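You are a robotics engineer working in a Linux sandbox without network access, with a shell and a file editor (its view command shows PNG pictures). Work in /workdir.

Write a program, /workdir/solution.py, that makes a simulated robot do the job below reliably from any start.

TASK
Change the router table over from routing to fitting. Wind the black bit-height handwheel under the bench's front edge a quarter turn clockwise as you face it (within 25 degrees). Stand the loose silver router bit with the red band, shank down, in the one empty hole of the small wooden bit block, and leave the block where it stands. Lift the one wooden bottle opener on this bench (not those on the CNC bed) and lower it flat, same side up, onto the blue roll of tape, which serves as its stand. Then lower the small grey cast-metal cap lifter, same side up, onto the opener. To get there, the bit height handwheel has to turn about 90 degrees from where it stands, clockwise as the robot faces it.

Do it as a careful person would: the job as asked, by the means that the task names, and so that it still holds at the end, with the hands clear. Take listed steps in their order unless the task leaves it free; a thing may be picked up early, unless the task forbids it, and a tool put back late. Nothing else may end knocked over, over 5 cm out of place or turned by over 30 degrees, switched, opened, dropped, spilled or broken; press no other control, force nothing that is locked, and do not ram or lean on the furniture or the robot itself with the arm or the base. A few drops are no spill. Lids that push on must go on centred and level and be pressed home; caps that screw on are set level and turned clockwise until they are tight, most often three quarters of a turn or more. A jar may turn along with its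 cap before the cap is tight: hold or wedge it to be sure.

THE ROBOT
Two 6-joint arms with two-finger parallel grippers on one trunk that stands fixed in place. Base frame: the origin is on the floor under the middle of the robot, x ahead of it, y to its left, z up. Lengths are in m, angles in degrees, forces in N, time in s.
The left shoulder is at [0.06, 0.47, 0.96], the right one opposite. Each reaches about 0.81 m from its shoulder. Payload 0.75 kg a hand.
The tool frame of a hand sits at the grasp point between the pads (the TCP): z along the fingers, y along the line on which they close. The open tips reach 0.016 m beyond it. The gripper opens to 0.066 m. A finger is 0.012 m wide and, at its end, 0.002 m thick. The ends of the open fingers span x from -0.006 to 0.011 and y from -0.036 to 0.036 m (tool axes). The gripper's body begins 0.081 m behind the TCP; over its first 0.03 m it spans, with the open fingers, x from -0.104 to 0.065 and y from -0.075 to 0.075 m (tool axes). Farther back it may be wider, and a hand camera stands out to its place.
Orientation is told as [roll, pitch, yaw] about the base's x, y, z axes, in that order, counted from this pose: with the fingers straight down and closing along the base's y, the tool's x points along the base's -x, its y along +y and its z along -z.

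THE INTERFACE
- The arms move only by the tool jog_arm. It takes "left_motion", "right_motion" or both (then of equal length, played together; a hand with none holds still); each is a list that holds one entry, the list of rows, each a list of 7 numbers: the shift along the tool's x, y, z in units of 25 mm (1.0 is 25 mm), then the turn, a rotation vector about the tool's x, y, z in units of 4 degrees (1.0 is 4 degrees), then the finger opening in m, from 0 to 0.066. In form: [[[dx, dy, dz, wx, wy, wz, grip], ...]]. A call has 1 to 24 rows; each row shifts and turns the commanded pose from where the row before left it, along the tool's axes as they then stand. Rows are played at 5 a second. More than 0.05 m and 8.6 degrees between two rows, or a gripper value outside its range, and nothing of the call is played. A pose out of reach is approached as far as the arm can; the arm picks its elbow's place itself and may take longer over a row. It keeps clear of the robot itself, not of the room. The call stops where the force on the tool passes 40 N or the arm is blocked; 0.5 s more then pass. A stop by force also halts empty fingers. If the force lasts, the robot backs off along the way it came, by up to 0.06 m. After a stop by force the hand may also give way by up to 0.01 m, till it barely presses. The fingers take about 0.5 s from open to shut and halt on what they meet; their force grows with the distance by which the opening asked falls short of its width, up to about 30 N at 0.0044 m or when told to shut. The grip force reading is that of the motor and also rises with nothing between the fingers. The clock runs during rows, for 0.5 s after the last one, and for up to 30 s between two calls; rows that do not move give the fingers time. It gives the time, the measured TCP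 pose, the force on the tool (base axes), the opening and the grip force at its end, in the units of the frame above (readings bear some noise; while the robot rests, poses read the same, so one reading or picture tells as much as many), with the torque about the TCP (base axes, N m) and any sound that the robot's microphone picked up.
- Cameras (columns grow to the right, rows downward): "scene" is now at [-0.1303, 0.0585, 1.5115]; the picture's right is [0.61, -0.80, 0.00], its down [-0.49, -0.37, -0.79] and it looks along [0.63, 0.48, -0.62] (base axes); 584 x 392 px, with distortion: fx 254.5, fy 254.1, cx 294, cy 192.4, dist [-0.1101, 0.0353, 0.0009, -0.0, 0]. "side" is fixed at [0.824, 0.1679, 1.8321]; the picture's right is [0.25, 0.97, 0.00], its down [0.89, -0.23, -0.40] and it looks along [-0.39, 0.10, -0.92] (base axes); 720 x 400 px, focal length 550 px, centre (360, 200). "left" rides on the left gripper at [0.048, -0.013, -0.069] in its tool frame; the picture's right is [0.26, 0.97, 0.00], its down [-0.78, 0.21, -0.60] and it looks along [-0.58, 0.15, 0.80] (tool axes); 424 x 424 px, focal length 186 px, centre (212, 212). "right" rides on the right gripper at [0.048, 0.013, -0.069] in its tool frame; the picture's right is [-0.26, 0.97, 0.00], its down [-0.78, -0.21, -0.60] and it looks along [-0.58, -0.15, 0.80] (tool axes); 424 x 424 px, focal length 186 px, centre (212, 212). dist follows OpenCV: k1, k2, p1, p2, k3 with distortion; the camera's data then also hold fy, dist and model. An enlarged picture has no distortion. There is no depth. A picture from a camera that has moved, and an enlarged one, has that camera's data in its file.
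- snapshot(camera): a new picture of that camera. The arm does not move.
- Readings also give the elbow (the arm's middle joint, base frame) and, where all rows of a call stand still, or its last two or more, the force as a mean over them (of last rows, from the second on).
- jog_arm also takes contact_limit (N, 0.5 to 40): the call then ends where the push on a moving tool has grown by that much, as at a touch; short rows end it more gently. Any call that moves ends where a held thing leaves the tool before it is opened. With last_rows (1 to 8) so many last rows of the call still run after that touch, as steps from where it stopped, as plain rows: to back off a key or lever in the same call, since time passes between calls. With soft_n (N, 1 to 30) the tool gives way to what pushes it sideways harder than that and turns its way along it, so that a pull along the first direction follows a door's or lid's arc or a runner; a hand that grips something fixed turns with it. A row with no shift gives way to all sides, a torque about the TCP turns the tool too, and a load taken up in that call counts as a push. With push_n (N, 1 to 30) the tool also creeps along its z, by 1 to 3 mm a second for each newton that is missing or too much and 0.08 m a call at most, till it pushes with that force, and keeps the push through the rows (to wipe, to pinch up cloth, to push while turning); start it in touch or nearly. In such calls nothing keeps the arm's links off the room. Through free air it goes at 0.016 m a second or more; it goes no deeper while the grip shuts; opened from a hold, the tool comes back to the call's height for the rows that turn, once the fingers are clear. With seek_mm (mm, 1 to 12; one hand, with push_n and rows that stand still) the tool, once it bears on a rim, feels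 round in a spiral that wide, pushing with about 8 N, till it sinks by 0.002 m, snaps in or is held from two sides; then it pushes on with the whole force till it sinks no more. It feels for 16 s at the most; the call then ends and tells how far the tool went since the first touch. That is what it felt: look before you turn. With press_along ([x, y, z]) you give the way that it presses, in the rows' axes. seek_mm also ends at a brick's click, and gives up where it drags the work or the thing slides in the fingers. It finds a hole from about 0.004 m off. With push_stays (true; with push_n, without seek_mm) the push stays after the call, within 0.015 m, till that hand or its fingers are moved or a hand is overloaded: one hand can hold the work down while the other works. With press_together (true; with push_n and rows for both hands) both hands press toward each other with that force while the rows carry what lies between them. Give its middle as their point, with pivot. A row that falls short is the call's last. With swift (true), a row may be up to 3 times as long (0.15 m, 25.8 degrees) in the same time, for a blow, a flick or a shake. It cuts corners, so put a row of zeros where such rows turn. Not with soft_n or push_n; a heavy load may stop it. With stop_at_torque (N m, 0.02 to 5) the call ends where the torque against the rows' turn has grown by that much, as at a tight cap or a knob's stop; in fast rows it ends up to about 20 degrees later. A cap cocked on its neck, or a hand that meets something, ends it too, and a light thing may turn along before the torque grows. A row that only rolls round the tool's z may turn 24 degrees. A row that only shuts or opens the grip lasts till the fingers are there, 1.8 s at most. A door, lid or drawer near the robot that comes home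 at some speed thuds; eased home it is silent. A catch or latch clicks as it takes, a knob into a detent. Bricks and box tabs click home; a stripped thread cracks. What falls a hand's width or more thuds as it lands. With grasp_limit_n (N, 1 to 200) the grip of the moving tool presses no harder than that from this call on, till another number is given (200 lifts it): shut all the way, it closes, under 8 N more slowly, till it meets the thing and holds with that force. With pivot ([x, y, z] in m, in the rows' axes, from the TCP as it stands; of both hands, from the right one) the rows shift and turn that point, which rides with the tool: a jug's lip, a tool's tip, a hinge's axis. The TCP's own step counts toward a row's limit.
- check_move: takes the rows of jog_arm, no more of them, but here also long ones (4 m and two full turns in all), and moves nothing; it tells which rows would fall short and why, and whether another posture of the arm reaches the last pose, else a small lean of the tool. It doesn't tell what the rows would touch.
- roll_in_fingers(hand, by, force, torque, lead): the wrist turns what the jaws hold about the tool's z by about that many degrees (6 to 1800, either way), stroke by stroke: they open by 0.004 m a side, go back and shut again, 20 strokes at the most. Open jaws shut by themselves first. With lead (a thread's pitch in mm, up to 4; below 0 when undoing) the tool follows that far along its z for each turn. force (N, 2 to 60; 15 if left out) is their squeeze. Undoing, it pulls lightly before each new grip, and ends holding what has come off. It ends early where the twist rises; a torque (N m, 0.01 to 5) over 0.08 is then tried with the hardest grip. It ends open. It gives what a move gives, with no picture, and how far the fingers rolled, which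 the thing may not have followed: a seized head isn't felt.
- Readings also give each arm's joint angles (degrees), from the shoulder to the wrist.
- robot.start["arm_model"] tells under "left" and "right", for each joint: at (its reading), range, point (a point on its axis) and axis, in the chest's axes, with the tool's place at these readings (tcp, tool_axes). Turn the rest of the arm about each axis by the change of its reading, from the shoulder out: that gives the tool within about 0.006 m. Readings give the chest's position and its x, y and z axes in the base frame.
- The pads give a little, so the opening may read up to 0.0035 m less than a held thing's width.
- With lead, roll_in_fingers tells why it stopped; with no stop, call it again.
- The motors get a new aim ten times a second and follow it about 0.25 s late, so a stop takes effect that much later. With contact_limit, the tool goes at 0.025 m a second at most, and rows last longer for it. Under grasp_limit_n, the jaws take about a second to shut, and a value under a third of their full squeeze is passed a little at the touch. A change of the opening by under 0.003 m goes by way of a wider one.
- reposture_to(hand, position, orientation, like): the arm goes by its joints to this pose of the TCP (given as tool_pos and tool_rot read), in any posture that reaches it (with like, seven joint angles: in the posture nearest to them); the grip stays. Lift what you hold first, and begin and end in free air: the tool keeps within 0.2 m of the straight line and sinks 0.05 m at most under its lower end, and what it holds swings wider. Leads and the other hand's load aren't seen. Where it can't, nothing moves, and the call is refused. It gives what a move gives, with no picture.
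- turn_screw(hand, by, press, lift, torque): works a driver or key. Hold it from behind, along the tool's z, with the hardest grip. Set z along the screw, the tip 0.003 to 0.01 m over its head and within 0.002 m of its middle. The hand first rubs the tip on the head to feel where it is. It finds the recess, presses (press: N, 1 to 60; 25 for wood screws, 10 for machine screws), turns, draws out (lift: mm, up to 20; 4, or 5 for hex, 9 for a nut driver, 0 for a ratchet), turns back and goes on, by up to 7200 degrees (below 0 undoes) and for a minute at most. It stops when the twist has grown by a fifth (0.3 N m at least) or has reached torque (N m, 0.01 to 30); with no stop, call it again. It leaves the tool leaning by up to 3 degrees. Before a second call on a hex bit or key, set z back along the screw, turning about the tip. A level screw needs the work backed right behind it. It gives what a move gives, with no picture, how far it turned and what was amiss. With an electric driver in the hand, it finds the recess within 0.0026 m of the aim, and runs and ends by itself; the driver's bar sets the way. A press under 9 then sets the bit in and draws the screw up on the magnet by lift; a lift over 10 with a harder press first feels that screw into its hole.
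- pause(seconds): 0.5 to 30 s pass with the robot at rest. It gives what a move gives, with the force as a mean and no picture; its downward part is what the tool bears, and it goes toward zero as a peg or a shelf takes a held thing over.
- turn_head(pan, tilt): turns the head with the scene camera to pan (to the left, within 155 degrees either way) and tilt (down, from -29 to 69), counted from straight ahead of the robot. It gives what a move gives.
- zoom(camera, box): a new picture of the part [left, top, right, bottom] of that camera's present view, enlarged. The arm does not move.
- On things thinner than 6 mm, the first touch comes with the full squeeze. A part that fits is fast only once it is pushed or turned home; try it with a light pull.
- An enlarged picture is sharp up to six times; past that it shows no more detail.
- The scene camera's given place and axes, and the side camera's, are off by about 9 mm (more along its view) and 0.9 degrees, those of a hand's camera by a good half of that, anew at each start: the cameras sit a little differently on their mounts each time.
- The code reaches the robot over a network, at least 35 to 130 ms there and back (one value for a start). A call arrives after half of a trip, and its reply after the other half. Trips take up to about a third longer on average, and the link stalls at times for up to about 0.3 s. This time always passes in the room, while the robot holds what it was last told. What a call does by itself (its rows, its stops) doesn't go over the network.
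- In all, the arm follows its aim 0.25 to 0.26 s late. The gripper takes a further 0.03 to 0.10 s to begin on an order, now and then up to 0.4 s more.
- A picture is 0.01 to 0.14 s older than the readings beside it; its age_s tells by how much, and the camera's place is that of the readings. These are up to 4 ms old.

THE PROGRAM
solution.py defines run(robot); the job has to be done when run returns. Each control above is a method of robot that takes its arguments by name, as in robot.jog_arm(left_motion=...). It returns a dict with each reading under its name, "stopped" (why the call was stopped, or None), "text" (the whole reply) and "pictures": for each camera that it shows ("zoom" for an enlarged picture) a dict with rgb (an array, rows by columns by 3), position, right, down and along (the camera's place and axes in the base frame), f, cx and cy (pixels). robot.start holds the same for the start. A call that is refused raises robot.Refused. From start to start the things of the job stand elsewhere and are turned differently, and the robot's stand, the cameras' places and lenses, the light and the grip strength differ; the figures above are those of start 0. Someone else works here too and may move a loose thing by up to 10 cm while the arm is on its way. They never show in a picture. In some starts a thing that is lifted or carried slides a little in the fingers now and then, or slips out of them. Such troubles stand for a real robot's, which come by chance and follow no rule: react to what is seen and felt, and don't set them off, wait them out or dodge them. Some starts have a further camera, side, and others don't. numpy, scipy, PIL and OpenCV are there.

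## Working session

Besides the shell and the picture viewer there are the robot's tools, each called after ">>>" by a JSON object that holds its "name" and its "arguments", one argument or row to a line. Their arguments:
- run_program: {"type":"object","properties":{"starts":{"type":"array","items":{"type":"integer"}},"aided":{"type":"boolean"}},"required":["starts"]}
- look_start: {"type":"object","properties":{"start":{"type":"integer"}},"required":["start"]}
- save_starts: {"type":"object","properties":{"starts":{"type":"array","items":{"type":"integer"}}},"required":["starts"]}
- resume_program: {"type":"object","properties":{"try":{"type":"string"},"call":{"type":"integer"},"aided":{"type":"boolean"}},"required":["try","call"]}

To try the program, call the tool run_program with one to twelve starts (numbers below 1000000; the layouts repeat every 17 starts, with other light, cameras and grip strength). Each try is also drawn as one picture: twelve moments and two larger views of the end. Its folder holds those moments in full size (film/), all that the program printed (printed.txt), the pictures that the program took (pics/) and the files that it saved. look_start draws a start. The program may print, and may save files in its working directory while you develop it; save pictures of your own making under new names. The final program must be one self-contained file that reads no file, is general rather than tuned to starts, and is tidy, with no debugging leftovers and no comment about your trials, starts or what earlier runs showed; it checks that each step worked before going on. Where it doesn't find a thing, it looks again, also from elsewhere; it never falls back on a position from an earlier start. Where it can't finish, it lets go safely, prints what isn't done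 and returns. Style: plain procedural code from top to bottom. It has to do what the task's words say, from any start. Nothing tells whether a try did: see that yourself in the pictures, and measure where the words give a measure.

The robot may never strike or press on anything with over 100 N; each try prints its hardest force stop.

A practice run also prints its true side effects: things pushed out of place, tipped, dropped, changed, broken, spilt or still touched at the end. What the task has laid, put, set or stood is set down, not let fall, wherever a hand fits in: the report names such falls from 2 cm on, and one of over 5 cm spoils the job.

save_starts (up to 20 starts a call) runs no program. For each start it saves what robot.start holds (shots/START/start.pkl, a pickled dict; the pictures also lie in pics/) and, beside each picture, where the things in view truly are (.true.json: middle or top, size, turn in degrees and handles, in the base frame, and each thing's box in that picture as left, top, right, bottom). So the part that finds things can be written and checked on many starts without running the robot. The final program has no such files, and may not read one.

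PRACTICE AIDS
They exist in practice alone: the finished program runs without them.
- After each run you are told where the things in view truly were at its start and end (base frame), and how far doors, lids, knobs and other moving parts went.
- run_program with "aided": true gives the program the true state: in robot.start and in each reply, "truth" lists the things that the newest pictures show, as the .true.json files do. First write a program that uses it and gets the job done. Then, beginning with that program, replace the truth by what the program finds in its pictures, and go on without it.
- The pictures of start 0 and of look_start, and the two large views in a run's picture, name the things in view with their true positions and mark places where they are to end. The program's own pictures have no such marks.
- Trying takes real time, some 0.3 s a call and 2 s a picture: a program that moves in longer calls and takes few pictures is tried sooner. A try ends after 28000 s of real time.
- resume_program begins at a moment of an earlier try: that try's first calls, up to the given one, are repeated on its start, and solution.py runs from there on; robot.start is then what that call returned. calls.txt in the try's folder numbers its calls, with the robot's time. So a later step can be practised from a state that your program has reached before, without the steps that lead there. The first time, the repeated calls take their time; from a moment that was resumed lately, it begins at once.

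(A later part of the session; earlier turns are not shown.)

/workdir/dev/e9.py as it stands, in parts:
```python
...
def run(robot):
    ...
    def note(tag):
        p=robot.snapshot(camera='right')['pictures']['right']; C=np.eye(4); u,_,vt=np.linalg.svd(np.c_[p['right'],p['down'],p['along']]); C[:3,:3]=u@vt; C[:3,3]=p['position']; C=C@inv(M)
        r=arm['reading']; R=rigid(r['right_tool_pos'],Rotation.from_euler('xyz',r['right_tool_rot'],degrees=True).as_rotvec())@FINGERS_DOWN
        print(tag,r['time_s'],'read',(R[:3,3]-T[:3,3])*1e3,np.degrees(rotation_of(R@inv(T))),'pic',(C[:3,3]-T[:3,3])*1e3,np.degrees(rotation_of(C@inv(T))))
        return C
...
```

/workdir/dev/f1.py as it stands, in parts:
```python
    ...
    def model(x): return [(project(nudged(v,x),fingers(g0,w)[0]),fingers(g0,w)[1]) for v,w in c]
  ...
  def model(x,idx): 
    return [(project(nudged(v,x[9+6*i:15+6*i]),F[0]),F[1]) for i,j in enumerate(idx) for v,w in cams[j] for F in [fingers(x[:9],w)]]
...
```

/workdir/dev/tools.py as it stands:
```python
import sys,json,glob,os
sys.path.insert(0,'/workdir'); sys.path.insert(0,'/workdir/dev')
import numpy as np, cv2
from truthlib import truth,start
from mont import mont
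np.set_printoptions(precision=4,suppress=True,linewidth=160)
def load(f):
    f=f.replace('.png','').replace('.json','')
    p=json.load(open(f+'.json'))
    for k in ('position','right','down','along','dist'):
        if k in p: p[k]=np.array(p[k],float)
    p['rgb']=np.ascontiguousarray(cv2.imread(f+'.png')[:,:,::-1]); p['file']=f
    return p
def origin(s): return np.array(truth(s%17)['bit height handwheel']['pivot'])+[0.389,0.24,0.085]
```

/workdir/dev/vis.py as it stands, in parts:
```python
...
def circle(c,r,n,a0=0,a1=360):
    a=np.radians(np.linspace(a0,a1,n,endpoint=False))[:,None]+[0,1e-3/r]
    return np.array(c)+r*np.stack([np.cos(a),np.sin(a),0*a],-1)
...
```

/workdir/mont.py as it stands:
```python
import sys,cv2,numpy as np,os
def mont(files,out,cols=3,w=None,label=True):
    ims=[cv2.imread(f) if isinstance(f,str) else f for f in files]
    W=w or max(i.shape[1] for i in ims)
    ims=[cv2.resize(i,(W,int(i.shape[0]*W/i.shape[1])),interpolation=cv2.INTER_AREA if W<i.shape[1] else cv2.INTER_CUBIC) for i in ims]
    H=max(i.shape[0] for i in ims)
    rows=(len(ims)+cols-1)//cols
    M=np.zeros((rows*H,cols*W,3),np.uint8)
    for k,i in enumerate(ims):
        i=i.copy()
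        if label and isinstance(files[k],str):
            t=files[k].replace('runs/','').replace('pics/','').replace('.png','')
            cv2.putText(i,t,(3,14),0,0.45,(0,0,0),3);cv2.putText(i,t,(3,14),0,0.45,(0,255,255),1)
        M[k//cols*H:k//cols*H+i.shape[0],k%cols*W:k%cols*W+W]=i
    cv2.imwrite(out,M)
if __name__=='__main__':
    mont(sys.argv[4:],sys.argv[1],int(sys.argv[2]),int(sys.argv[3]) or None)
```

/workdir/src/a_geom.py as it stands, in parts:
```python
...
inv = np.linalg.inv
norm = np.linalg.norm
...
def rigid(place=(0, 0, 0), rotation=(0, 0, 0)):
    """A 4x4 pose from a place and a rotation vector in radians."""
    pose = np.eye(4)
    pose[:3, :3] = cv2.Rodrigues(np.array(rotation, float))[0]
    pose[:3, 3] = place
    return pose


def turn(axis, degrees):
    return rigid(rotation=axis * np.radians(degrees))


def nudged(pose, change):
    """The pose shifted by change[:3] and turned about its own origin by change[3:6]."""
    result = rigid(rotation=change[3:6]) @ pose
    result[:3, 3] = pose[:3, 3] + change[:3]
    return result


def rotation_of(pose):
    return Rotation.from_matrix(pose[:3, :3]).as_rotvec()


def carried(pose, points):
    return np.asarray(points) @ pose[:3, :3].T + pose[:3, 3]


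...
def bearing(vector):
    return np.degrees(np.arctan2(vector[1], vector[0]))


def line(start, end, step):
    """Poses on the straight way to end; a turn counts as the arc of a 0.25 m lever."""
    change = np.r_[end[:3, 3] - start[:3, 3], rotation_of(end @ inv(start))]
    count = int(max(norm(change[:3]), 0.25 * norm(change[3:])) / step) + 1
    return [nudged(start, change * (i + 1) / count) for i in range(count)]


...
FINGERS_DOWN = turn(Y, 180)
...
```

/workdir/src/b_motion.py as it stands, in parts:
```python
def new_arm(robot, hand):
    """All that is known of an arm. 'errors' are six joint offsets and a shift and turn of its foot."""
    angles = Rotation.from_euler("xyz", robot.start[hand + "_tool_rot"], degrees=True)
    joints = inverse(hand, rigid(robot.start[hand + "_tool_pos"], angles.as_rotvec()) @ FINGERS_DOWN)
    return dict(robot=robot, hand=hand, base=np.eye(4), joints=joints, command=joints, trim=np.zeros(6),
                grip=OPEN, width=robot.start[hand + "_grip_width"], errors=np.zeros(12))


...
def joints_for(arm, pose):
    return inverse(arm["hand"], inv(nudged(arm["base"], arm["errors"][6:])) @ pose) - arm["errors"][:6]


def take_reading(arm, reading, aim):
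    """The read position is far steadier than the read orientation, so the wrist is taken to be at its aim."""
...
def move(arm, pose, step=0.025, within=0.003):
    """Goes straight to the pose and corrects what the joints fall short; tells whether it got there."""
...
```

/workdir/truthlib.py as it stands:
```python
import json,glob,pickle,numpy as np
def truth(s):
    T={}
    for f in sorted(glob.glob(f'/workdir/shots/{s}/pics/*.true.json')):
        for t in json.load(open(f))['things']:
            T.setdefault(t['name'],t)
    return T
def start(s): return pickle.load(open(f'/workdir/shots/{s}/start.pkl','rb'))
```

```bash
cd /workdir; cat runs/012*/out.txt
```

```text
r   7.9   0.4   1.6 -21.9 |  -0.0   2.8   0.4 |   0.1  13.5  98.4   0.3  25.9  -0.4 |  18.6   0.4  -0.2 -0.05  0.34 -0.01
p  18.5  -0.6   0.6 -20.9 |  -0.0   2.6   0.3 |   0.0  13.2  98.7   0.5  25.8  -0.7 |   9.7   0.1  -3.7 -0.08  0.09  0.02
A  19.3  -0.6   0.6 -20.7 |  -0.0   2.6   0.3 |   0.0  13.2  98.7   0.5  25.8  -0.7 |   8.5   1.5  -2.5 -0.04  0.10  0.02
A  20.2  -0.7   0.5 -20.6 |  -0.0   2.6   0.3 |   0.0  13.2  98.7   0.5  25.8  -0.8 |  10.0   0.8  -3.2 -0.05 -0.21  0.00
A  21.0  -0.7   0.5 -20.5 |  -0.0   2.6   0.3 |   0.0  13.1  98.7   0.5  25.8  -0.8 |  10.1   0.2  -3.5 -0.05 -0.19  0.03
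A  21.9  -0.8   0.4 -20.4 |  -0.0   2.6   0.3 |   0.0  13.1  98.7   0.5  25.8  -0.7 |  11.2   0.3  -2.2 -0.04  0.09  0.02
A  22.7  -1.1   0.4 -20.1 |  -0.0   2.6   0.3 |   0.0  13.1  98.7   0.5  25.8  -0.7 |  11.7   0.5  -1.1 -0.07  0.07 -0.01
A  23.6  -1.1   0.0 -19.9 |  -0.0   2.5   0.1 |  -0.1  13.1  98.7   0.3  25.8  -0.4 |   7.3  -0.2  -2.6  0.05  0.36  0.01
A  24.4  -0.8  -0.8 -20.0 |   0.0   2.4  -0.1 |   0.0  13.1  98.7  -0.2  25.7   0.2 |   9.5  -1.6  -1.1  0.08  0.40 -0.03
A  25.2  -0.8  -0.8 -19.9 |   0.0   2.4  -0.1 |   0.0  13.0  98.8  -0.2  25.7   0.2 |   9.4  -0.1  -0.6  0.05  0.32  0.01
A  26.1  -0.8  -0.8 -19.8 |   0.0   2.4  -0.1 |   0.0  13.0  98.8  -0.2  25.7   0.2 |   9.4  -0.2  -0.9  0.07  0.35 -0.03
A  27.0  -0.6  -0.8 -19.5 |   0.0   2.3  -0.1 |   0.0  13.0  98.8  -0.2  25.5   0.2 |  11.4   0.0   0.2  0.06  0.39  0.00
A  27.9  -0.4  -0.9 -19.0 |   0.0   2.1  -0.2 |   0.0  13.0  98.8  -0.3  25.4   0.3 |   8.2   0.2   0.7 -0.03  0.40  0.00
A  28.7  -0.5  -0.9 -19.0 |   0.0   2.1  -0.2 |   0.0  13.0  98.8  -0.3  25.4   0.3 |  11.2  -0.3   0.8  0.04  0.38 -0.03
p  30.3  -0.6  -0.8 -19.0 |   0.0   2.1  -0.2 |   0.0  12.9  98.9  -0.3  25.4   0.3 |   9.7  -0.2   0.9  0.06  0.37 -0.02
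p  34.0  -0.9  -0.7 -19.0 |  -0.1   2.1  -0.2 |   0.0  12.9  99.0  -0.3  25.3   0.3 |   7.7  -0.3   0.5  0.04  0.31 -0.02
p  44.6  -1.1  -0.3 -18.2 |  -0.1   2.0  -0.2 |   0.0  12.8  99.1  -0.3  25.2   0.3 |   4.5  -1.1  -0.5  0.03  0.18  0.00
B  45.4  -1.1  -0.3 -18.1 |  -0.1   2.0  -0.2 |   0.0  12.8  99.1  -0.3  25.2   0.3 |   4.6   0.1  -1.2  0.00  0.14 -0.02
B  46.3  -0.8  -0.3 -17.8 |  -0.1   1.9  -0.2 |   0.0  12.7  99.1  -0.4  25.1   0.4 |  11.4  -0.7   2.0  0.07  0.39 -0.01
B  47.2  -0.1  -0.5 -17.4 |  -0.1   1.6  -0.2 |   0.0  12.7  99.1  -0.4  24.8   0.4 |  11.1  -0.6   3.1  0.04  0.37  0.02
B  48.0  -0.1  -0.5 -17.4 |  -0.1   1.6  -0.2 |   0.0  12.7  99.1  -0.4  24.8   0.4 |   8.1  -0.6   3.0  0.02  0.35  0.00
B  48.9   0.2  -0.5 -17.2 |  -0.1   1.4  -0.2 |   0.0  12.7  99.2  -0.4  24.6   0.4 |   8.3  -0.3   4.5  0.05  0.44  0.00
B  49.7   0.0  -0.5 -17.7 |  -0.1   1.4  -0.2 |   0.0  12.7  99.3  -0.4  24.4   0.5 |  10.0   0.2   4.1 -0.02  0.37  0.00
B  50.5   0.1  -0.5 -18.1 |  -0.1   1.3  -0.2 |   0.0  12.7  99.4  -0.4  24.2   0.5 |   7.9   0.0   4.9  0.04  0.40 -0.01
B  51.4   0.3  -0.5 -17.9 |  -0.1   1.1  -0.2 |   0.0  12.7  99.5  -0.5  24.0   0.5 |   7.6   0.3   5.5  0.04  0.40 -0.03
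B  52.2   0.4  -0.5 -18.0 |  -0.1   1.1  -0.2 |   0.0  12.7  99.5  -0.5  23.9   0.5 |   6.2   0.2   4.8  0.03  0.37 -0.01
B  53.1   0.3  -0.5 -18.2 |  -0.1   1.1  -0.2 |   0.0  12.7  99.5  -0.5  23.9   0.5 |   6.2  -1.0   4.9  0.04  0.38  0.00
B  53.9  -0.7  -0.5 -20.1 |  -0.1   1.2  -0.2 |   0.0  12.7 100.0  -0.5  23.6   0.5 |   8.4  -1.3   5.2  0.07  0.43 -0.03
B  54.8  -0.8  -0.6 -20.3 |  -0.1   1.2  -0.3 |   0.0  12.7 100.0  -0.6  23.6   0.6 |   1.6  -0.9   3.8  0.06  0.35 -0.02
p  56.4  -0.9  -0.5 -20.6 |  -0.1   1.2  -0.3 |   0.0  12.7 100.0  -0.6  23.5   0.6 |   1.5  -1.6   3.2  0.07  0.36  0.01
p  60.0  -1.0  -0.1 -21.3 |  -0.1   1.3  -0.2 |   0.1  12.8 100.1  -0.6  23.5   0.6 |   0.1  -0.7   2.9  0.07  0.31  0.00
p  70.7  -1.3   0.2 -22.1 |  -0.1   1.3  -0.2 |   0.1  12.8 100.1  -0.6  23.4   0.7 |  -0.1  -0.4   0.7  0.01  0.12 -0.01
C  73.3  -0.8   0.2 -21.9 |  -0.1   1.1  -0.2 |   0.1  12.8 100.2  -0.6  23.1   0.7 |   2.0   1.6   4.1 -0.08  0.40  0.00
C  76.0  -0.5   0.2 -22.3 |  -0.1   0.9  -0.2 |   0.1  12.8 100.3  -0.6  22.8   0.7 |   2.4   1.0   4.8 -0.12  0.37  0.03
C  78.6  -0.5   0.3 -22.8 |  -0.1   0.8  -0.2 |   0.1  12.9 100.4  -0.4  22.6   0.5 |   4.4   2.1   6.2 -0.06  0.36 -0.02
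C  81.3  -0.4   0.0 -23.3 |   0.0   0.7  -0.1 |   0.1  12.9 100.6  -0.4  22.4   0.5 |   5.2   0.7   5.6 -0.07  0.39  0.03
C  84.0  -0.7  -0.2 -24.2 |   0.0   0.8  -0.1 |   0.1  12.9 100.6  -0.4  22.3   0.5 |  -0.9  -0.1   4.6  0.05  0.32  0.00
C  86.6  -0.7   0.0 -25.0 |  -0.1   0.6  -0.3 |   0.1  13.0 100.8  -0.6  21.8   0.7 |   2.0  -1.5   6.3  0.04  0.39 -0.02
C  89.2  -0.4  -0.1 -26.2 |  -0.1   0.6  -0.3 |   0.1  13.1 101.0  -0.6  21.6   0.7 |   3.1  -1.2   5.9  0.02  0.43 -0.01
C  91.9  -0.6   0.1 -28.7 |  -0.1   0.7  -0.3 |   0.1  13.2 101.2  -0.6  21.3   0.7 |   5.4   0.5   6.8 -0.04  0.39  0.00
p  93.5  -1.3   0.0 -29.6 |   0.0   0.8  -0.2 |   0.1  13.3 101.3  -0.6  21.3   0.7 |   1.9  -0.3   5.1 -0.06  0.26  0.02
p  97.1  -1.3  -0.1 -30.4 |   0.0   0.9  -0.2 |   0.1  13.3 101.3  -0.6  21.3   0.6 |   0.0   0.0   3.2 -0.07  0.20  0.03
p 107.8  -1.7   0.0 -32.0 |   0.0   1.0  -0.2 |   0.0  13.4 101.4  -0.5  21.2   0.6 |  -2.5   0.3   1.8 -0.02  0.09  0.00
D 108.6  -1.7   0.0 -32.1 |   0.0   1.0  -0.2 |   0.0  13.4 101.5  -0.5  21.2   0.6 |  -2.7  -0.4   2.0 -0.04  0.09  0.02
D 109.5  -1.8   0.0 -32.2 |   0.0   1.1  -0.2 |   0.0  13.4 101.5  -0.5  21.2   0.6 |   1.9   0.2   3.3 -0.05  0.29  0.01
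D 110.3  -1.8   0.0 -32.4 |   0.0   1.1  -0.2 |   0.0  13.4 101.5  -0.5  21.2   0.6 |   1.0   0.7   3.7 -0.08  0.29  0.05
D 111.2  -1.8  -0.3 -32.6 |   0.0   1.1  -0.2 |   0.0  13.5 101.5  -0.5  21.2   0.6 |  -2.0   0.2   3.9  0.02  0.28 -0.03
D 112.0  -1.8  -0.3 -32.7 |   0.0   1.1  -0.2 |   0.0  13.5 101.5  -0.5  21.2   0.6 |  -2.7  -0.2   1.0  0.07  0.01  0.03
D 112.8  -1.8  -0.3 -32.7 |   0.0   1.1  -0.2 |   0.0  13.5 101.5  -0.5  21.2   0.6 |  -3.1  -1.1   0.4  0.01  0.00 -0.02
D 113.7  -1.7  -0.3 -32.8 |   0.0   1.1  -0.2 |   0.1  13.5 101.5  -0.5  21.2   0.6 |  -2.0  -0.2   1.8  0.05  0.01 -0.01
D 114.5  -1.7  -0.2 -32.9 |   0.0   1.1  -0.2 |   0.1  13.5 101.5  -0.5  21.2   0.6 |  -3.5   0.0   1.8  0.02  0.03  0.00
E 115.4  -2.2  -0.2 -33.4 |   0.0   1.4  -0.1 |   0.1  13.5 101.5  -0.5  21.4   0.5 |  -7.3  -1.4  -2.7  0.04 -0.37 -0.03
E 116.2  -2.0  -0.2 -33.2 |   0.0   1.3  -0.1 |   0.1  13.5 101.5  -0.5  21.4   0.6 |  -2.2   1.1   2.2 -0.06  0.41  0.02
E 117.1  -2.2  -0.1 -33.5 |   0.0   1.4  -0.1 |   0.1  13.5 101.4  -0.5  21.5   0.5 |  -7.7   0.7  -2.9 -0.07 -0.33  0.03
E 117.9  -1.9  -0.3 -33.1 |   0.0   1.3  -0.2 |   0.1  13.5 101.4  -0.5  21.4   0.6 |  -1.2   0.9   2.9 -0.07  0.39  0.05
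E 118.8  -2.0  -0.2 -33.4 |   0.0   1.4  -0.1 |   0.1  13.5 101.4  -0.5  21.5   0.5 |  -5.8  -1.0  -1.5  0.10 -0.36 -0.05
E 119.6  -2.1  -0.2 -33.4 |   0.0   1.4  -0.1 |   0.1  13.5 101.4  -0.5  21.6   0.6 |  -2.2   1.8   1.6 -0.08  0.35  0.01
E 120.5  -2.2  -0.2 -33.5 |   0.0   1.5  -0.1 |   0.1  13.5 101.4  -0.5  21.6   0.5 |  -6.4   1.2  -2.8 -0.07 -0.34  0.05
E 121.3  -1.9  -0.3 -33.2 |   0.0   1.4  -0.2 |   0.0  13.5 101.4  -0.5  21.5   0.6 |   1.3  -0.1   2.4 -0.09  0.42  0.05
```

```bash
cd /workdir; cat > src/c_vision.py <<'E'


# ---------------------------------------------------------------- pictures

def as_view(picture, pose=None):
    """A picture without distortion, in linear light, with its camera's pose (the stated one by default)."""
    rgb, centre = picture["rgb"], np.array([picture["cx"], picture["cy"]]) - 0.5
    if picture.get("dist") is not None:
        lens = np.array([[picture["f"], 0, centre[0]], [0, picture["fy"], centre[1]], [0, 0, 1]])
        ideal = np.array([[picture["f"], 0, centre[0]], [0, picture["f"], centre[1]], [0, 0, 1]])
        rgb = cv2.undistort(rgb, lens, np.array(picture["dist"]), None, ideal)
    if pose is None:
        axes = np.column_stack([picture["right"], picture["down"], picture["along"]])
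        pose = rigid(picture["position"], rotation_of(axes))
    return dict(light=(rgb.astype(np.float32) / 255) ** 2.2, f=picture["f"], centre=centre, pose=pose,
                shown=np.pad(np.ones(np.subtract(rgb.shape[:2], 6), np.float32), 3))


def project(view, points, pose=None):
    pose = view["pose"] if pose is None else pose
    seen = (np.asarray(points) - pose[:3, 3]) @ pose[:3, :3]
    return view["centre"] + view["f"] * seen[..., :2] / np.maximum(seen[..., 2:], 1e-3)


def sample(image, pixels):
    grid = np.clip(pixels, -1e4, 1e4).reshape(len(pixels), -1, 2).astype(np.float32)
    return cv2.remap(image, grid, None, cv2.INTER_LINEAR).reshape(pixels.shape[:-1] + image.shape[2:])


def zoom(robot, camera, view, point, span):
    """An enlarged view, about span metres high at the point, of a camera whose whole view is given."""
    size = np.array(view["shown"].shape[::-1])
    share = np.clip(span * view["f"] / carried(inv(view["pose"]), point)[2] / size[1], 1 / 6, 1)
    corner = np.clip(project(view, point) - size * share / 2, 0, size * (1 - share))
    box = np.r_[corner, corner + size * share].astype(int).tolist()
    return as_view(robot.zoom(camera=camera, box=box)["pictures"]["zoom"], view["pose"])


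def from_above(view, low, high, height, cell):
    """The view laid onto a level plane, as a map with rows along x and columns along y, and what it covers."""
    xs, ys = np.meshgrid(np.arange(low[0], high[0], cell), np.arange(low[1], high[1], cell), indexing="ij")
    pixels = project(view, np.dstack([xs, ys, np.full_like(xs, height)]))
    return sample(view["light"], pixels), sample(view["shown"], pixels) > 0.99


# ---------------------------------------------------------------- fitting models to edges

# An edge is a row of seven numbers: a point, a point a little farther along it, and its kind.
# Seen along the edge, its left side is the darker or the lighter one, or either; or it is a dark line.
DARKER, LIGHTER, EITHER, DARK_LINE = range(4)


def edges_along(corners, kind, spacing):
    rows = []
    for start, end in zip(np.array(corners[:-1], float), np.array(corners[1:], float)):
        count = max(1, round(norm(end - start) / spacing))
        points = start + np.outer((np.arange(count) + 0.5) / count, end - start)
        rows.append(np.c_[points, points + 1e-4 * (end - start) / norm(end - start), np.full(count, kind)])
    return np.vstack(rows)


def edges_moved(pose, edges):
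    return np.c_[carried(pose, edges[:, :3]), carried(pose, edges[:, 3:6]), edges[:, 6]]


def edge_strengths(view, camera, edges, reach):
    """How strongly each edge shows at offsets of up to reach pixels across it."""
    start = project(view, edges[:, :3], camera)
    along = project(view, edges[:, 3:6], camera) - start
    along /= norm(along, axis=1, keepdims=True) + 1e-12
    across = along[:, ::-1] * [1, -1]
    offsets = np.arange(-reach - 6, reach + 6.25, 0.5)
    pixels = start[:, None] + offsets[:, None] * across[:, None]
    profile = sum(sample(view["light"], pixels + k * along[:, None]) for k in (-1.5, 0, 1.5)) / 3
    slopes = gaussian_filter1d(profile, 1.6, axis=1, order=1) / (profile.mean((1, 2), keepdims=True) + 0.01)
    slope = slopes.mean(2)
    falls, rises = np.maximum(-slope, 0), np.maximum(slope, 0)
    dips = np.sqrt(np.max([np.roll(falls, k, 1) * np.roll(rises, -k, 1) for k in range(2, 10)], 0))
    strength = np.choose(edges[:, 6:].astype(int), [falls, rises, np.sqrt(slope ** 2 + 4 * slopes.var(2)), dips])
    shown = maximum_filter1d(1 - sample(view["shown"], pixels), 7, axis=1) < 0.01
    return across, offsets[12:-12], np.where(shown, strength, np.nan)[:, 12:-12]


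def edge_slopes(model, state, spread, across):
    """How many pixels each edge moves across itself for a step along each column of spread."""
    def places(values):
        return np.vstack([project(view, edges[:, :3], camera) for view, camera, edges in model(values)])
    now = places(state)
    return np.array([((places(state + 1e-3 * step) - now) * across).sum(1) * 1e3 for step in spread.T]).T


def search(model, guess, spread, reach):
    """The state near the guess that puts most edges on edges of the pictures, found by trying many."""
    found = [edge_strengths(*part, reach) for part in model(guess)]
    strength = np.nan_to_num(np.vstack([part[2] for part in found]))
    useful = strength.max(1) > 0.04
    if useful.sum() < 10:
        return guess
    slopes = edge_slopes(model, guess, spread, np.vstack([part[0] for part in found]))[useful]
    strength = np.minimum(strength[useful] / 0.08, 1) ** 2
    random = np.random.default_rng(0)
    trials = random.normal(size=(4000, spread.shape[1]))
    for blur in (6, 4, 2.5, 1.5, 1):
        blurred = gaussian_filter1d(maximum_filter1d(strength, int(2 * blur) + 1, axis=1), blur, axis=1)
        blurred[:, [0, -1]] = 0
        columns = np.clip(np.rint(2 * (trials @ slopes.T + reach)), 0, 4 * reach).astype(int)
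        scores = blurred[np.arange(len(slopes)), columns].sum(1) - 0.5 * (trials ** 2).sum(1)
        best = trials[np.argsort(-scores)[:60]]
        scatter = min(0.5, blur / np.sqrt((slopes ** 2).sum(1).mean()))
        trials = np.vstack([best, random.normal(np.repeat(best, 30, 0), scatter)])
    return guess + spread @ best[0]


def fit(model, guess, spread, start=None, reaches=(6, 4, 3, 2, 2)):
    """Pulls a model onto the nearest edges. model(state) lists (view, camera pose, edges) for each view.

    Gives the state, the share of the edges in sight that were met, and the covariance."""
    state = np.array(guess if start is None else start, float)
    for reach in reaches:
        found = [edge_strengths(*part, reach) for part in model(state)]
        offsets, strength = found[0][1][1:-1], np.vstack([part[2] for part in found])
        before, here, after = strength[:, :-2], strength[:, 1:-1], strength[:, 2:]
        peaks = (here >= before) & (here > after) & (here > 0.02)
        merit = np.where(peaks, np.sqrt(here) * np.exp(-1.1 * (offsets / reach) ** 2), 0)
        exact = offsets + 0.25 * (before - after) / np.minimum(before - 2 * here + after, -1e-9)
        met = peaks.any(1)
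        misses = np.where(met, exact[np.arange(len(met)), merit.argmax(1)], 0)
        slopes = edge_slopes(model, state, spread, np.vstack([part[0] for part in found])) * met[:, None]
        step = np.zeros(spread.shape[1])
        for scale in (reach / 2, reach / 3, reach / 4, reach / 4):
            weights = 2 / (1 + ((misses - slopes @ step) / scale) ** 2)
            stiffness = slopes.T @ (slopes * weights[:, None]) + np.eye(len(step))
            step = np.linalg.solve(stiffness, slopes.T @ (weights * misses) - np.linalg.pinv(spread) @ (state - guess))
        state = state + spread @ step
    in_sight = np.isfinite(strength[:, 2 * reach]).sum()
    quality = (met & (abs(misses - slopes @ step) < 1)).sum() / max(in_sight, 0.25 * len(met))
    return state, quality, spread @ inv(stiffness) @ spread.T


# ---------------------------------------------------------------- the router table

# The bench frame has its origin where the router's bit comes through the top, x away from the front edge.
BENCH_HEIGHT = 0.83
FRONT_EDGE = -0.415
TOP_FRONT, TOP_SIDE = -0.3365, 0.4112
TRACK_FRONT, TRACK_BACK = -0.154, -0.1243
PLATE_FRONT, PLATE_SIDE = -0.1121, 0.1486
TABLE_EDGES = np.vstack([edges_along([(*start, 0), (*end, 0)], kind, 0.009) for start, end, kind in [
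    ((TOP_FRONT, -0.4), (TOP_FRONT, 0.4), DARK_LINE),
    ((-0.33, TOP_SIDE), (-0.16, TOP_SIDE), DARK_LINE), ((-0.12, TOP_SIDE), (0.1, TOP_SIDE), DARK_LINE),
    ((-0.33, -TOP_SIDE), (-0.16, -TOP_SIDE), DARK_LINE), ((-0.12, -TOP_SIDE), (0.1, -TOP_SIDE), DARK_LINE),
    ((TRACK_FRONT, 0.7), (TRACK_FRONT, -0.7), DARKER), ((TRACK_BACK, -0.7), (TRACK_BACK, 0.7), DARKER),
    ((PLATE_FRONT, 0.13), (PLATE_FRONT, -0.13), DARKER),
    ((-0.09, -PLATE_SIDE), (0.09, -PLATE_SIDE), DARKER), ((0.09, PLATE_SIDE), (-0.09, PLATE_SIDE), DARKER),
    ((FRONT_EDGE, -0.7), (FRONT_EDGE, 0.7), DARKER)]])


def spot_table(view):
    """A rough pose of the bench frame, from the pattern of white top, black parts and wood, and its score."""
    cell, low = 0.008, np.array([0.0, -1.5])
    light, covered = from_above(view, low, (1.5, 1.5), BENCH_HEIGHT, cell)
    logs = np.log(light + 0.01)
    features = np.dstack([logs.mean(2), 2 * (logs[..., 0] - logs[..., 2])])
    features[~covered] = features[covered].mean(0) if covered.any() else 0
    grid = np.dstack([*np.meshgrid(np.arange(-0.4, 0.1, cell), np.arange(-0.55, 0.55, cell), indexing="ij")])
    trials = []
    for yaw in range(-18, 19, 2):
        x, y = np.moveaxis(grid @ turn(Z, yaw)[:2, :2], 2, 0)
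        pattern = np.where(((x > TOP_FRONT) & (abs(y) < TOP_SIDE))[..., None], (0, 0), (-0.5, 2))
        pattern[(x > TRACK_FRONT) & (x < TRACK_BACK) | (x > PLATE_FRONT) & (abs(y) < PLATE_SIDE)] = (-2.5, 0)
        scores = cv2.matchTemplate(features, pattern.astype(np.float32), cv2.TM_CCOEFF_NORMED)
        scores *= cv2.matchTemplate(np.float32(covered), np.ones_like(x, np.float32), cv2.TM_CCORR) > 0.6 * x.size
        place = low + cell * np.array(np.unravel_index(scores.argmax(), scores.shape)) - grid[0, 0]
        trials.append((scores.max(), rigid((*place, BENCH_HEIGHT)) @ turn(Z, yaw)))
    return max(trials, key=lambda trial: trial[0])
E
cat > dev/lib.py <<'E'
import sys,glob,os,json,pickle,time
sys.path.insert(0,'/workdir'); sys.path.insert(0,'/workdir/dev')
from tools import load,origin,truth,start,mont
for _f in sorted(glob.glob('/workdir/src/*.py')): exec(compile(open(_f).read(),_f,'exec'))
np.set_printoptions(precision=4,suppress=True,linewidth=200)
def bgr(v,g=2.2): return np.ascontiguousarray((255*np.clip(v['light'] if isinstance(v,dict) else v,0,1)**(1/g)).astype(np.uint8)[:,:,::-1])
def draw(view,camera,edges,k=2,g=2.2,col=(0,255,0),im=None):
    if im is None: im=cv2.resize(bgr(view,g),None,fx=k,fy=k,interpolation=cv2.INTER_CUBIC)
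    for a in project(view,edges[:,:3],camera):
        if abs(a).max()<2000: cv2.circle(im,tuple(np.rint(((a+.5)*k-.5)*8).astype(int).tolist()),6,col,-1,cv2.LINE_AA,3)
    return im
E
cat > dev/t3.py <<'E'
from lib import *
for s in range(20):
    t=time.time(); v=as_view(start(s)['pictures']['scene']); sc,B=spot_table(v); t1=time.time()-t
    cam=inv(B)@v['pose']; model=lambda x:[(v,nudged(cam,x),TABLE_EDGES)]; S=np.diag([.012]*3+[.015]*3)
    x,q,C=fit(model,np.zeros(6),S,search(model,np.zeros(6),S,15))
    print(s,'%.2f'%sc,B[:3,3]-origin(s),bearing(B[:2,0]).round(),'%.2f'%q,x,'%.1f %.1f'%(t1,time.time()-t))
E
python3 dev/t3.py
```

```text
0 0.49 [0.013 0.026 0.   ] 0.0 0.66 [ 0.0105  0.0201 -0.0085 -0.0148 -0.002  -0.0121] 0.1 0.3
1 0.42 [-0.011 -0.022  0.   ] 2.0 0.73 [-0.0067 -0.0413 -0.0078  0.0167 -0.0081  0.027 ] 0.1 0.3
2 0.38 [-0.017 -0.024  0.   ] 0.0 0.72 [-0.0113 -0.0153  0.0031  0.0092 -0.0038  0.0094] 0.1 0.2
3 0.57 [0.011 0.    0.   ] 0.0 0.87 [ 0.0124 -0.0049 -0.0057  0.0085  0.0023 -0.0071] 0.2 0.3
4 0.45 [ 0.055 -0.004  0.   ] 0.0 0.71 [ 0.0437 -0.0053 -0.0067  0.0009  0.0184  0.0032] 0.2 0.3
5 0.55 [-0.005  0.024  0.   ] 0.0 0.81 [ 0.0016  0.0204 -0.014  -0.0216 -0.0084 -0.0074] 0.1 0.3
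6 0.60 [ 0.019 -0.004  0.   ] 0.0 0.86 [ 0.0055 -0.0039 -0.0086  0.0047 -0.0033 -0.0053] 0.1 0.2
7 0.56 [-0.013 -0.012  0.   ] -2.0 0.81 [-0.0206  0.0177  0.014  -0.0071 -0.0016 -0.0235] 0.1 0.2
8 0.54 [0.007 0.004 0.   ] -2.0 0.69 [ 0.0115  0.0199 -0.0036 -0.0056  0.004  -0.0169] 0.1 0.2
9 0.49 [-0.029  0.004  0.   ] 0.0 0.74 [-0.0416  0.0111 -0.0003  0.0021 -0.0222  0.0084] 0.1 0.2
10 0.43 [0.007 0.008 0.   ] 0.0 0.64 [ 0.0099  0.0056 -0.0044 -0.0004  0.0024 -0.0143] 0.1 0.2
11 0.50 [-0.029 -0.004  0.   ] 2.0 0.62 [-0.0336 -0.0168  0.0068  0.0043 -0.0127  0.003 ] 0.1 0.2
12 0.54 [ 0.031 -0.008  0.   ] 0.0 0.73 [ 0.0292 -0.0089 -0.0209  0.0065  0.0012 -0.0053] 0.1 0.2
13 0.57 [0.003 0.    0.   ] 0.0 0.79 [-0.0069 -0.0048  0.0017  0.0055 -0.0076  0.0025] 0.1 0.3
14 0.52 [ 0.017 -0.002  0.   ] -2.0 0.72 [ 0.0173  0.0266  0.0016 -0.0149  0.0102 -0.0222] 0.1 0.2
15 0.53 [0.039 0.004 0.   ] 0.0 0.73 [ 0.022   0.0019 -0.0142 -0.0051  0.0034  0.001 ] 0.1 0.2
16 0.61 [-0.003 -0.018  0.   ] 0.0 0.84 [-0.0041 -0.0125 -0.0152  0.0098 -0.0134 -0.002 ] 0.1 0.2
17 0.76 [0.005 0.002 0.   ] 0.0 0.85 [ 0.0297  0.008  -0.0214 -0.0054  0.0013  0.0001] 0.1 0.2
18 0.39 [-0.043 -0.014  0.   ] 0.0 0.69 [-0.032  -0.0134 -0.0059  0.0011 -0.0251  0.0038] 0.1 0.2
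19 0.54 [-0.001 -0.016  0.   ] 0.0 0.66 [-0.0009 -0.0052 -0.0112 -0.0061 -0.0108  0.0062] 0.1 0.2
```

```bash
cd /workdir; cat > dev/e11.py <<'E'
np.set_printoptions(precision=1,suppress=True,linewidth=200)
LOG=[]
def run(robot):
    arm=new_arm(robot,'left'); out=open('out.txt','w')
    for tilt,z in ((0,0.92),(55,0.93)):
        R=turn(Y,-tilt)@FINGERS_DOWN
        def at(r,dz=0): return rigid([0.06+r+.1997*np.sin(np.radians(tilt)),0.47,z+dz])@R
        def sync():
            T=at(0.45); r=robot.reposture_to(hand='left',position=T[:3,3].tolist(),orientation=[0,-tilt,0],like=np.insert(joints_for(arm,T),2,0).tolist())
            arm['command']=joints_for(arm,T); take_reading(arm,r,arm['command'])
        sync(); h=z+.1997*np.cos(np.radians(tilt))-.96
        for d in (0.56,0.575,0.585,0.592,0.598):
            r=np.sqrt(d*d-h*h)
            for T in (at(r),at(r,-0.04),at(r),at(0.5)):
                move(arm,T,0.015,1); x=arm['reading']
                print(tilt,d,arm['joints'],LOG[-1],x['left_ft_force'],x['stopped'],file=out)
                if x['stopped']: print(x['text'],file=out); sync(); break
    out.close()
E
cat src/a_geom.py src/b_motion.py dev/e11.py > solution.py
```

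```text
(no output)
```

>>> {"name": "run_program", "arguments": {
  "starts": [9],
  "aided": true
}}

```text
start 9: the program ran to its end; ended at 103 s after 42 calls; force stops 0; side effects: none; picture: runs/013_start9/film.png
truly, at the start (base frame, m): bit height handwheel middle [0.525, -0.81, 0.749], turned to -0.0 degrees (shut 0.0, open 360.0); straight bit middle [0.622, -0.508, 0.834], turned 90.0 degrees; fourth bit hole top [0.67, -0.626, 0.838], turned 0.0 degrees; rounded bottle opener middle [0.671, -0.15, 0.839], turned 2.0 degrees; masking tape middle [0.62, -0.303, 0.842], turned 6.0 degrees; cast cap lifter middle [0.734, -0.433, 0.841], turned 103.0 degrees; end mill middle [0.67, -0.554, 0.871], turned 0.0 degrees; v-groove bit middle [0.67, -0.578, 0.869], turned 0.0 degrees
truly, at the end (base frame, m): bit height handwheel middle [0.525, -0.81, 0.749], turned to -0.0 degrees (shut 0.0, open 360.0); straight bit middle [0.622, -0.508, 0.834], turned 90.0 degrees; fourth bit hole top [0.67, -0.626, 0.838], turned 0.0 degrees; rounded bottle opener middle [0.671, -0.15, 0.839], turned 2.0 degrees; masking tape middle [0.62, -0.303, 0.842], turned 6.0 degrees; cast cap lifter middle [0.734, -0.433, 0.841], turned 103.0 degrees; wax applicator middle [0.905, 0.312, 0.856], turned -90.0 degrees; sanding block middle [0.82, 0.25, 0.844], turned -10.0 degrees; wax tin lid middle [0.975, 0.255, 0.863], turned -80.0 degrees; wax tin middle [0.975, 0.255, 0.848], turned -80.0 degrees; end mill middle [0.67, -0.554, 0.871], turned 0.0 degrees; v-groove bit middle [0.67, -0.578, 0.869], turned 0.0 degrees
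truly, parts that move: bit height handwheel turns from 0 (shut) to 360 (open) degrees: -0 at the start, -0 to -0 on the way, -0 at the end
```

```bash
cd /workdir; cat runs/013*/out.txt | cut -c1-260 | head -80
```

```text
0 0.56 [-0.  40.  55.9 -0.  83.9 -0. ] [0.8 0.1 0.7] [-0.8, -0.4, 0.3] None
0 0.56 [ 0.  41.5 60.9  0.  77.5  0. ] [ 0.1 -0.1  1.6] [-1.7, -0.2, -1.2] None
0 0.56 [-0.  40.1 56.2 -0.  83.9 -0. ] [-0.4  0.1 -1.5] [-11.6, 0.2, -3.1] None
0 0.56 [ 0.  31.6 71.3 -0.  77.4 -0. ] [-1.  -0.3 -2.5] [-2.3, -1.3, -2.5] None
0 0.575 [-0.  44.3 48.  -0.  87.6 -0. ] [0.  0.2 1.6] [-17.3, -0.1, -4.2] None
0 0.575 [ 0.  45.7 53.  -0.  80.9 -0. ] [ 1.7 -0.2  1.5] [14.8, 0.6, 3.6] None
0 0.575 [ 0.1 44.8 48.1 -0.  87.6 -0. ] [-0.8 -0.7 -3.9] [8.3, -0.6, 1.3] None
0 0.575 [-0.1 31.4 71.2 -0.  77.4 -0. ] [-0.4  1.1  0.1] [-9.5, -0.2, -4.5] None
0 0.585 [-0.1 47.5 41.1 -0.  90.6  0. ] [1.1 0.7 6. ] [11.3, 0.7, 4.9] None
0 0.585 [-0.  48.5 48.   0.  83.6  0. ] [-0.8  0.2  0.3] [1.7, 0.0, 1.3] None
0 0.585 [ 0.1 48.7 41.5  0.  90.6  0. ] [-1.1 -1.3 -7.2] [-12.7, 0.6, -5.1] None
0 0.585 [ 0.1 31.5 70.9  0.  77.4  0. ] [ 0.9 -0.7  0.4] [0.3, -0.4, -1.3] None
0 0.592 [ 0.  50.4 35.8  0.  93.3 -0. ] [ 0.2 -0.1  5.9] [-1.9, -0.2, 1.7] None
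0 0.592 [-0.  51.4 42.8 -0.  85.7 -0. ] [ 0.9  0.4 -1.1] [17.3, 0.2, 3.9] None
0 0.592 [-0.  50.7 35.8 -0.  93.3  0. ] [0.1 0.1 2.3] [-4.1, 0.4, 0.9] None
0 0.592 [ 0.  31.8 71.2  0.  77.4  0. ] [-0.4 -0.3 -3.1] [9.8, -0.5, 2.2] None
0 0.598 [-0.1 53.9 30.1  0.  96.2 -0. ] [-1.2  1.  -0.3] [-23.8, -0.2, -4.8] None
0 0.598 [-0.  53.5 38.7  0.  87.9  0. ] [-0.4  0.1 -0.9] [-24.4, 0.5, -4.2] None
0 0.598 [ 0.  53.9 29.7  0.  96.2 -0. ] [ 0.  -0.4  2.4] [11.3, -0.3, 3.8] None
0 0.598 [-0.1 31.7 70.9  0.  77.4  0. ] [ 1.   1.  -1.4] [-10.4, 0.6, -3.3] None
55 0.56 [ 0.1 47.7 56.4  0.  21.  -0. ] [-1.1 -1.8 -0.1] [-11.4, -0.5, -1.4] None
55 0.56 [ 0.  50.7 58.3 -0.  15.8 -0. ] [ 0.2 -0.5  2.5] [-13.7, -1.0, 0.6] None
55 0.56 [-0.  48.3 56.1  0.  21.   0. ] [-0.3  0.5 -5. ] [-3.4, 0.7, 0.2] None
55 0.56 [ 0.1 36.9 77.2 -0.  11.1 -0. ] [ 1.1 -0.8 -3.4] [7.5, -1.4, -1.3] None
55 0.575 [-0.  51.7 48.   0.  24.9 -0. ] [0.1 0.6 5. ] [2.7, 0.1, 1.8] None
55 0.575 [-0.1 54.4 51.2 -0.  19.6 -0. ] [-1.7  0.8  0.5] [-14.5, 0.5, 0.6] None
55 0.575 [-0.  52.6 47.7  0.  24.9  0. ] [ 0.6  0.4 -3.7] [11.7, 0.6, 1.0] None
55 0.575 [ 0.1 36.4 77.3  0.  11.1  0. ] [ 0.9 -1.5  1.3] [8.7, -0.9, 1.1] None
55 0.585 [ 0.  55.3 41.5 -0.  28.1 -0. ] [-0.3 -0.6  1.4] [-11.6, 0.6, -0.9] None
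55 0.585 [ 0.  57.9 44.7 -0.  22.6 -0. ] [-0.6 -0.4 -1.3] [18.0, -0.2, 1.8] None
55 0.585 [-0.  55.8 41.3  0.  28.1  0. ] [-0.   0.5 -2.7] [-4.6, 0.0, -1.9] None
55 0.585 [ 0.  36.5 77.4 -0.  11.1 -0. ] [ 0.5 -0.4 -0.1] [10.2, -0.6, 0.3] None
55 0.592 [-0.2 57.8 35.8 -0.  30.8 -0. ] [0.2 2.  7.7] [-25.7, 1.4, -0.7] None
55 0.592 [ 0.2 60.4 39.5 -0.  25.1 -0. ] [-0.2 -3.2  0.6] [-24.6, -1.0, -0.2] None
55 0.592 [-0.1 58.8 36.2 -0.  30.8  0. ] [-1.2  1.1 -8.5] [24.7, 0.3, 1.6] None
55 0.592 [ 0.1 36.7 76.9 -0.  11.1 -0. ] [ 2.6 -1.   1.1] [5.9, -1.2, 0.0] None
55 0.598 [-0.1 61.1 30.3  0.  33.8  0. ] [-1.1  1.   0.7] [4.6, 0.2, 0.7] None
55 0.598 [-0.1 62.8 34.2  0.  27.7  0. ] [0.3 1.2 3.4] [-30.9, -0.3, -1.8] None
55 0.598 [ 0.  61.6 30.2 -0.  33.8 -0. ] [-1.2  0.  -5.2] [-22.9, -1.4, -4.0] None
55 0.598 [-0.1 36.8 76.8 -0.  11.1 -0. ] [2.7 0.9 0. ] [4.7, 0.7, -1.5] None
```

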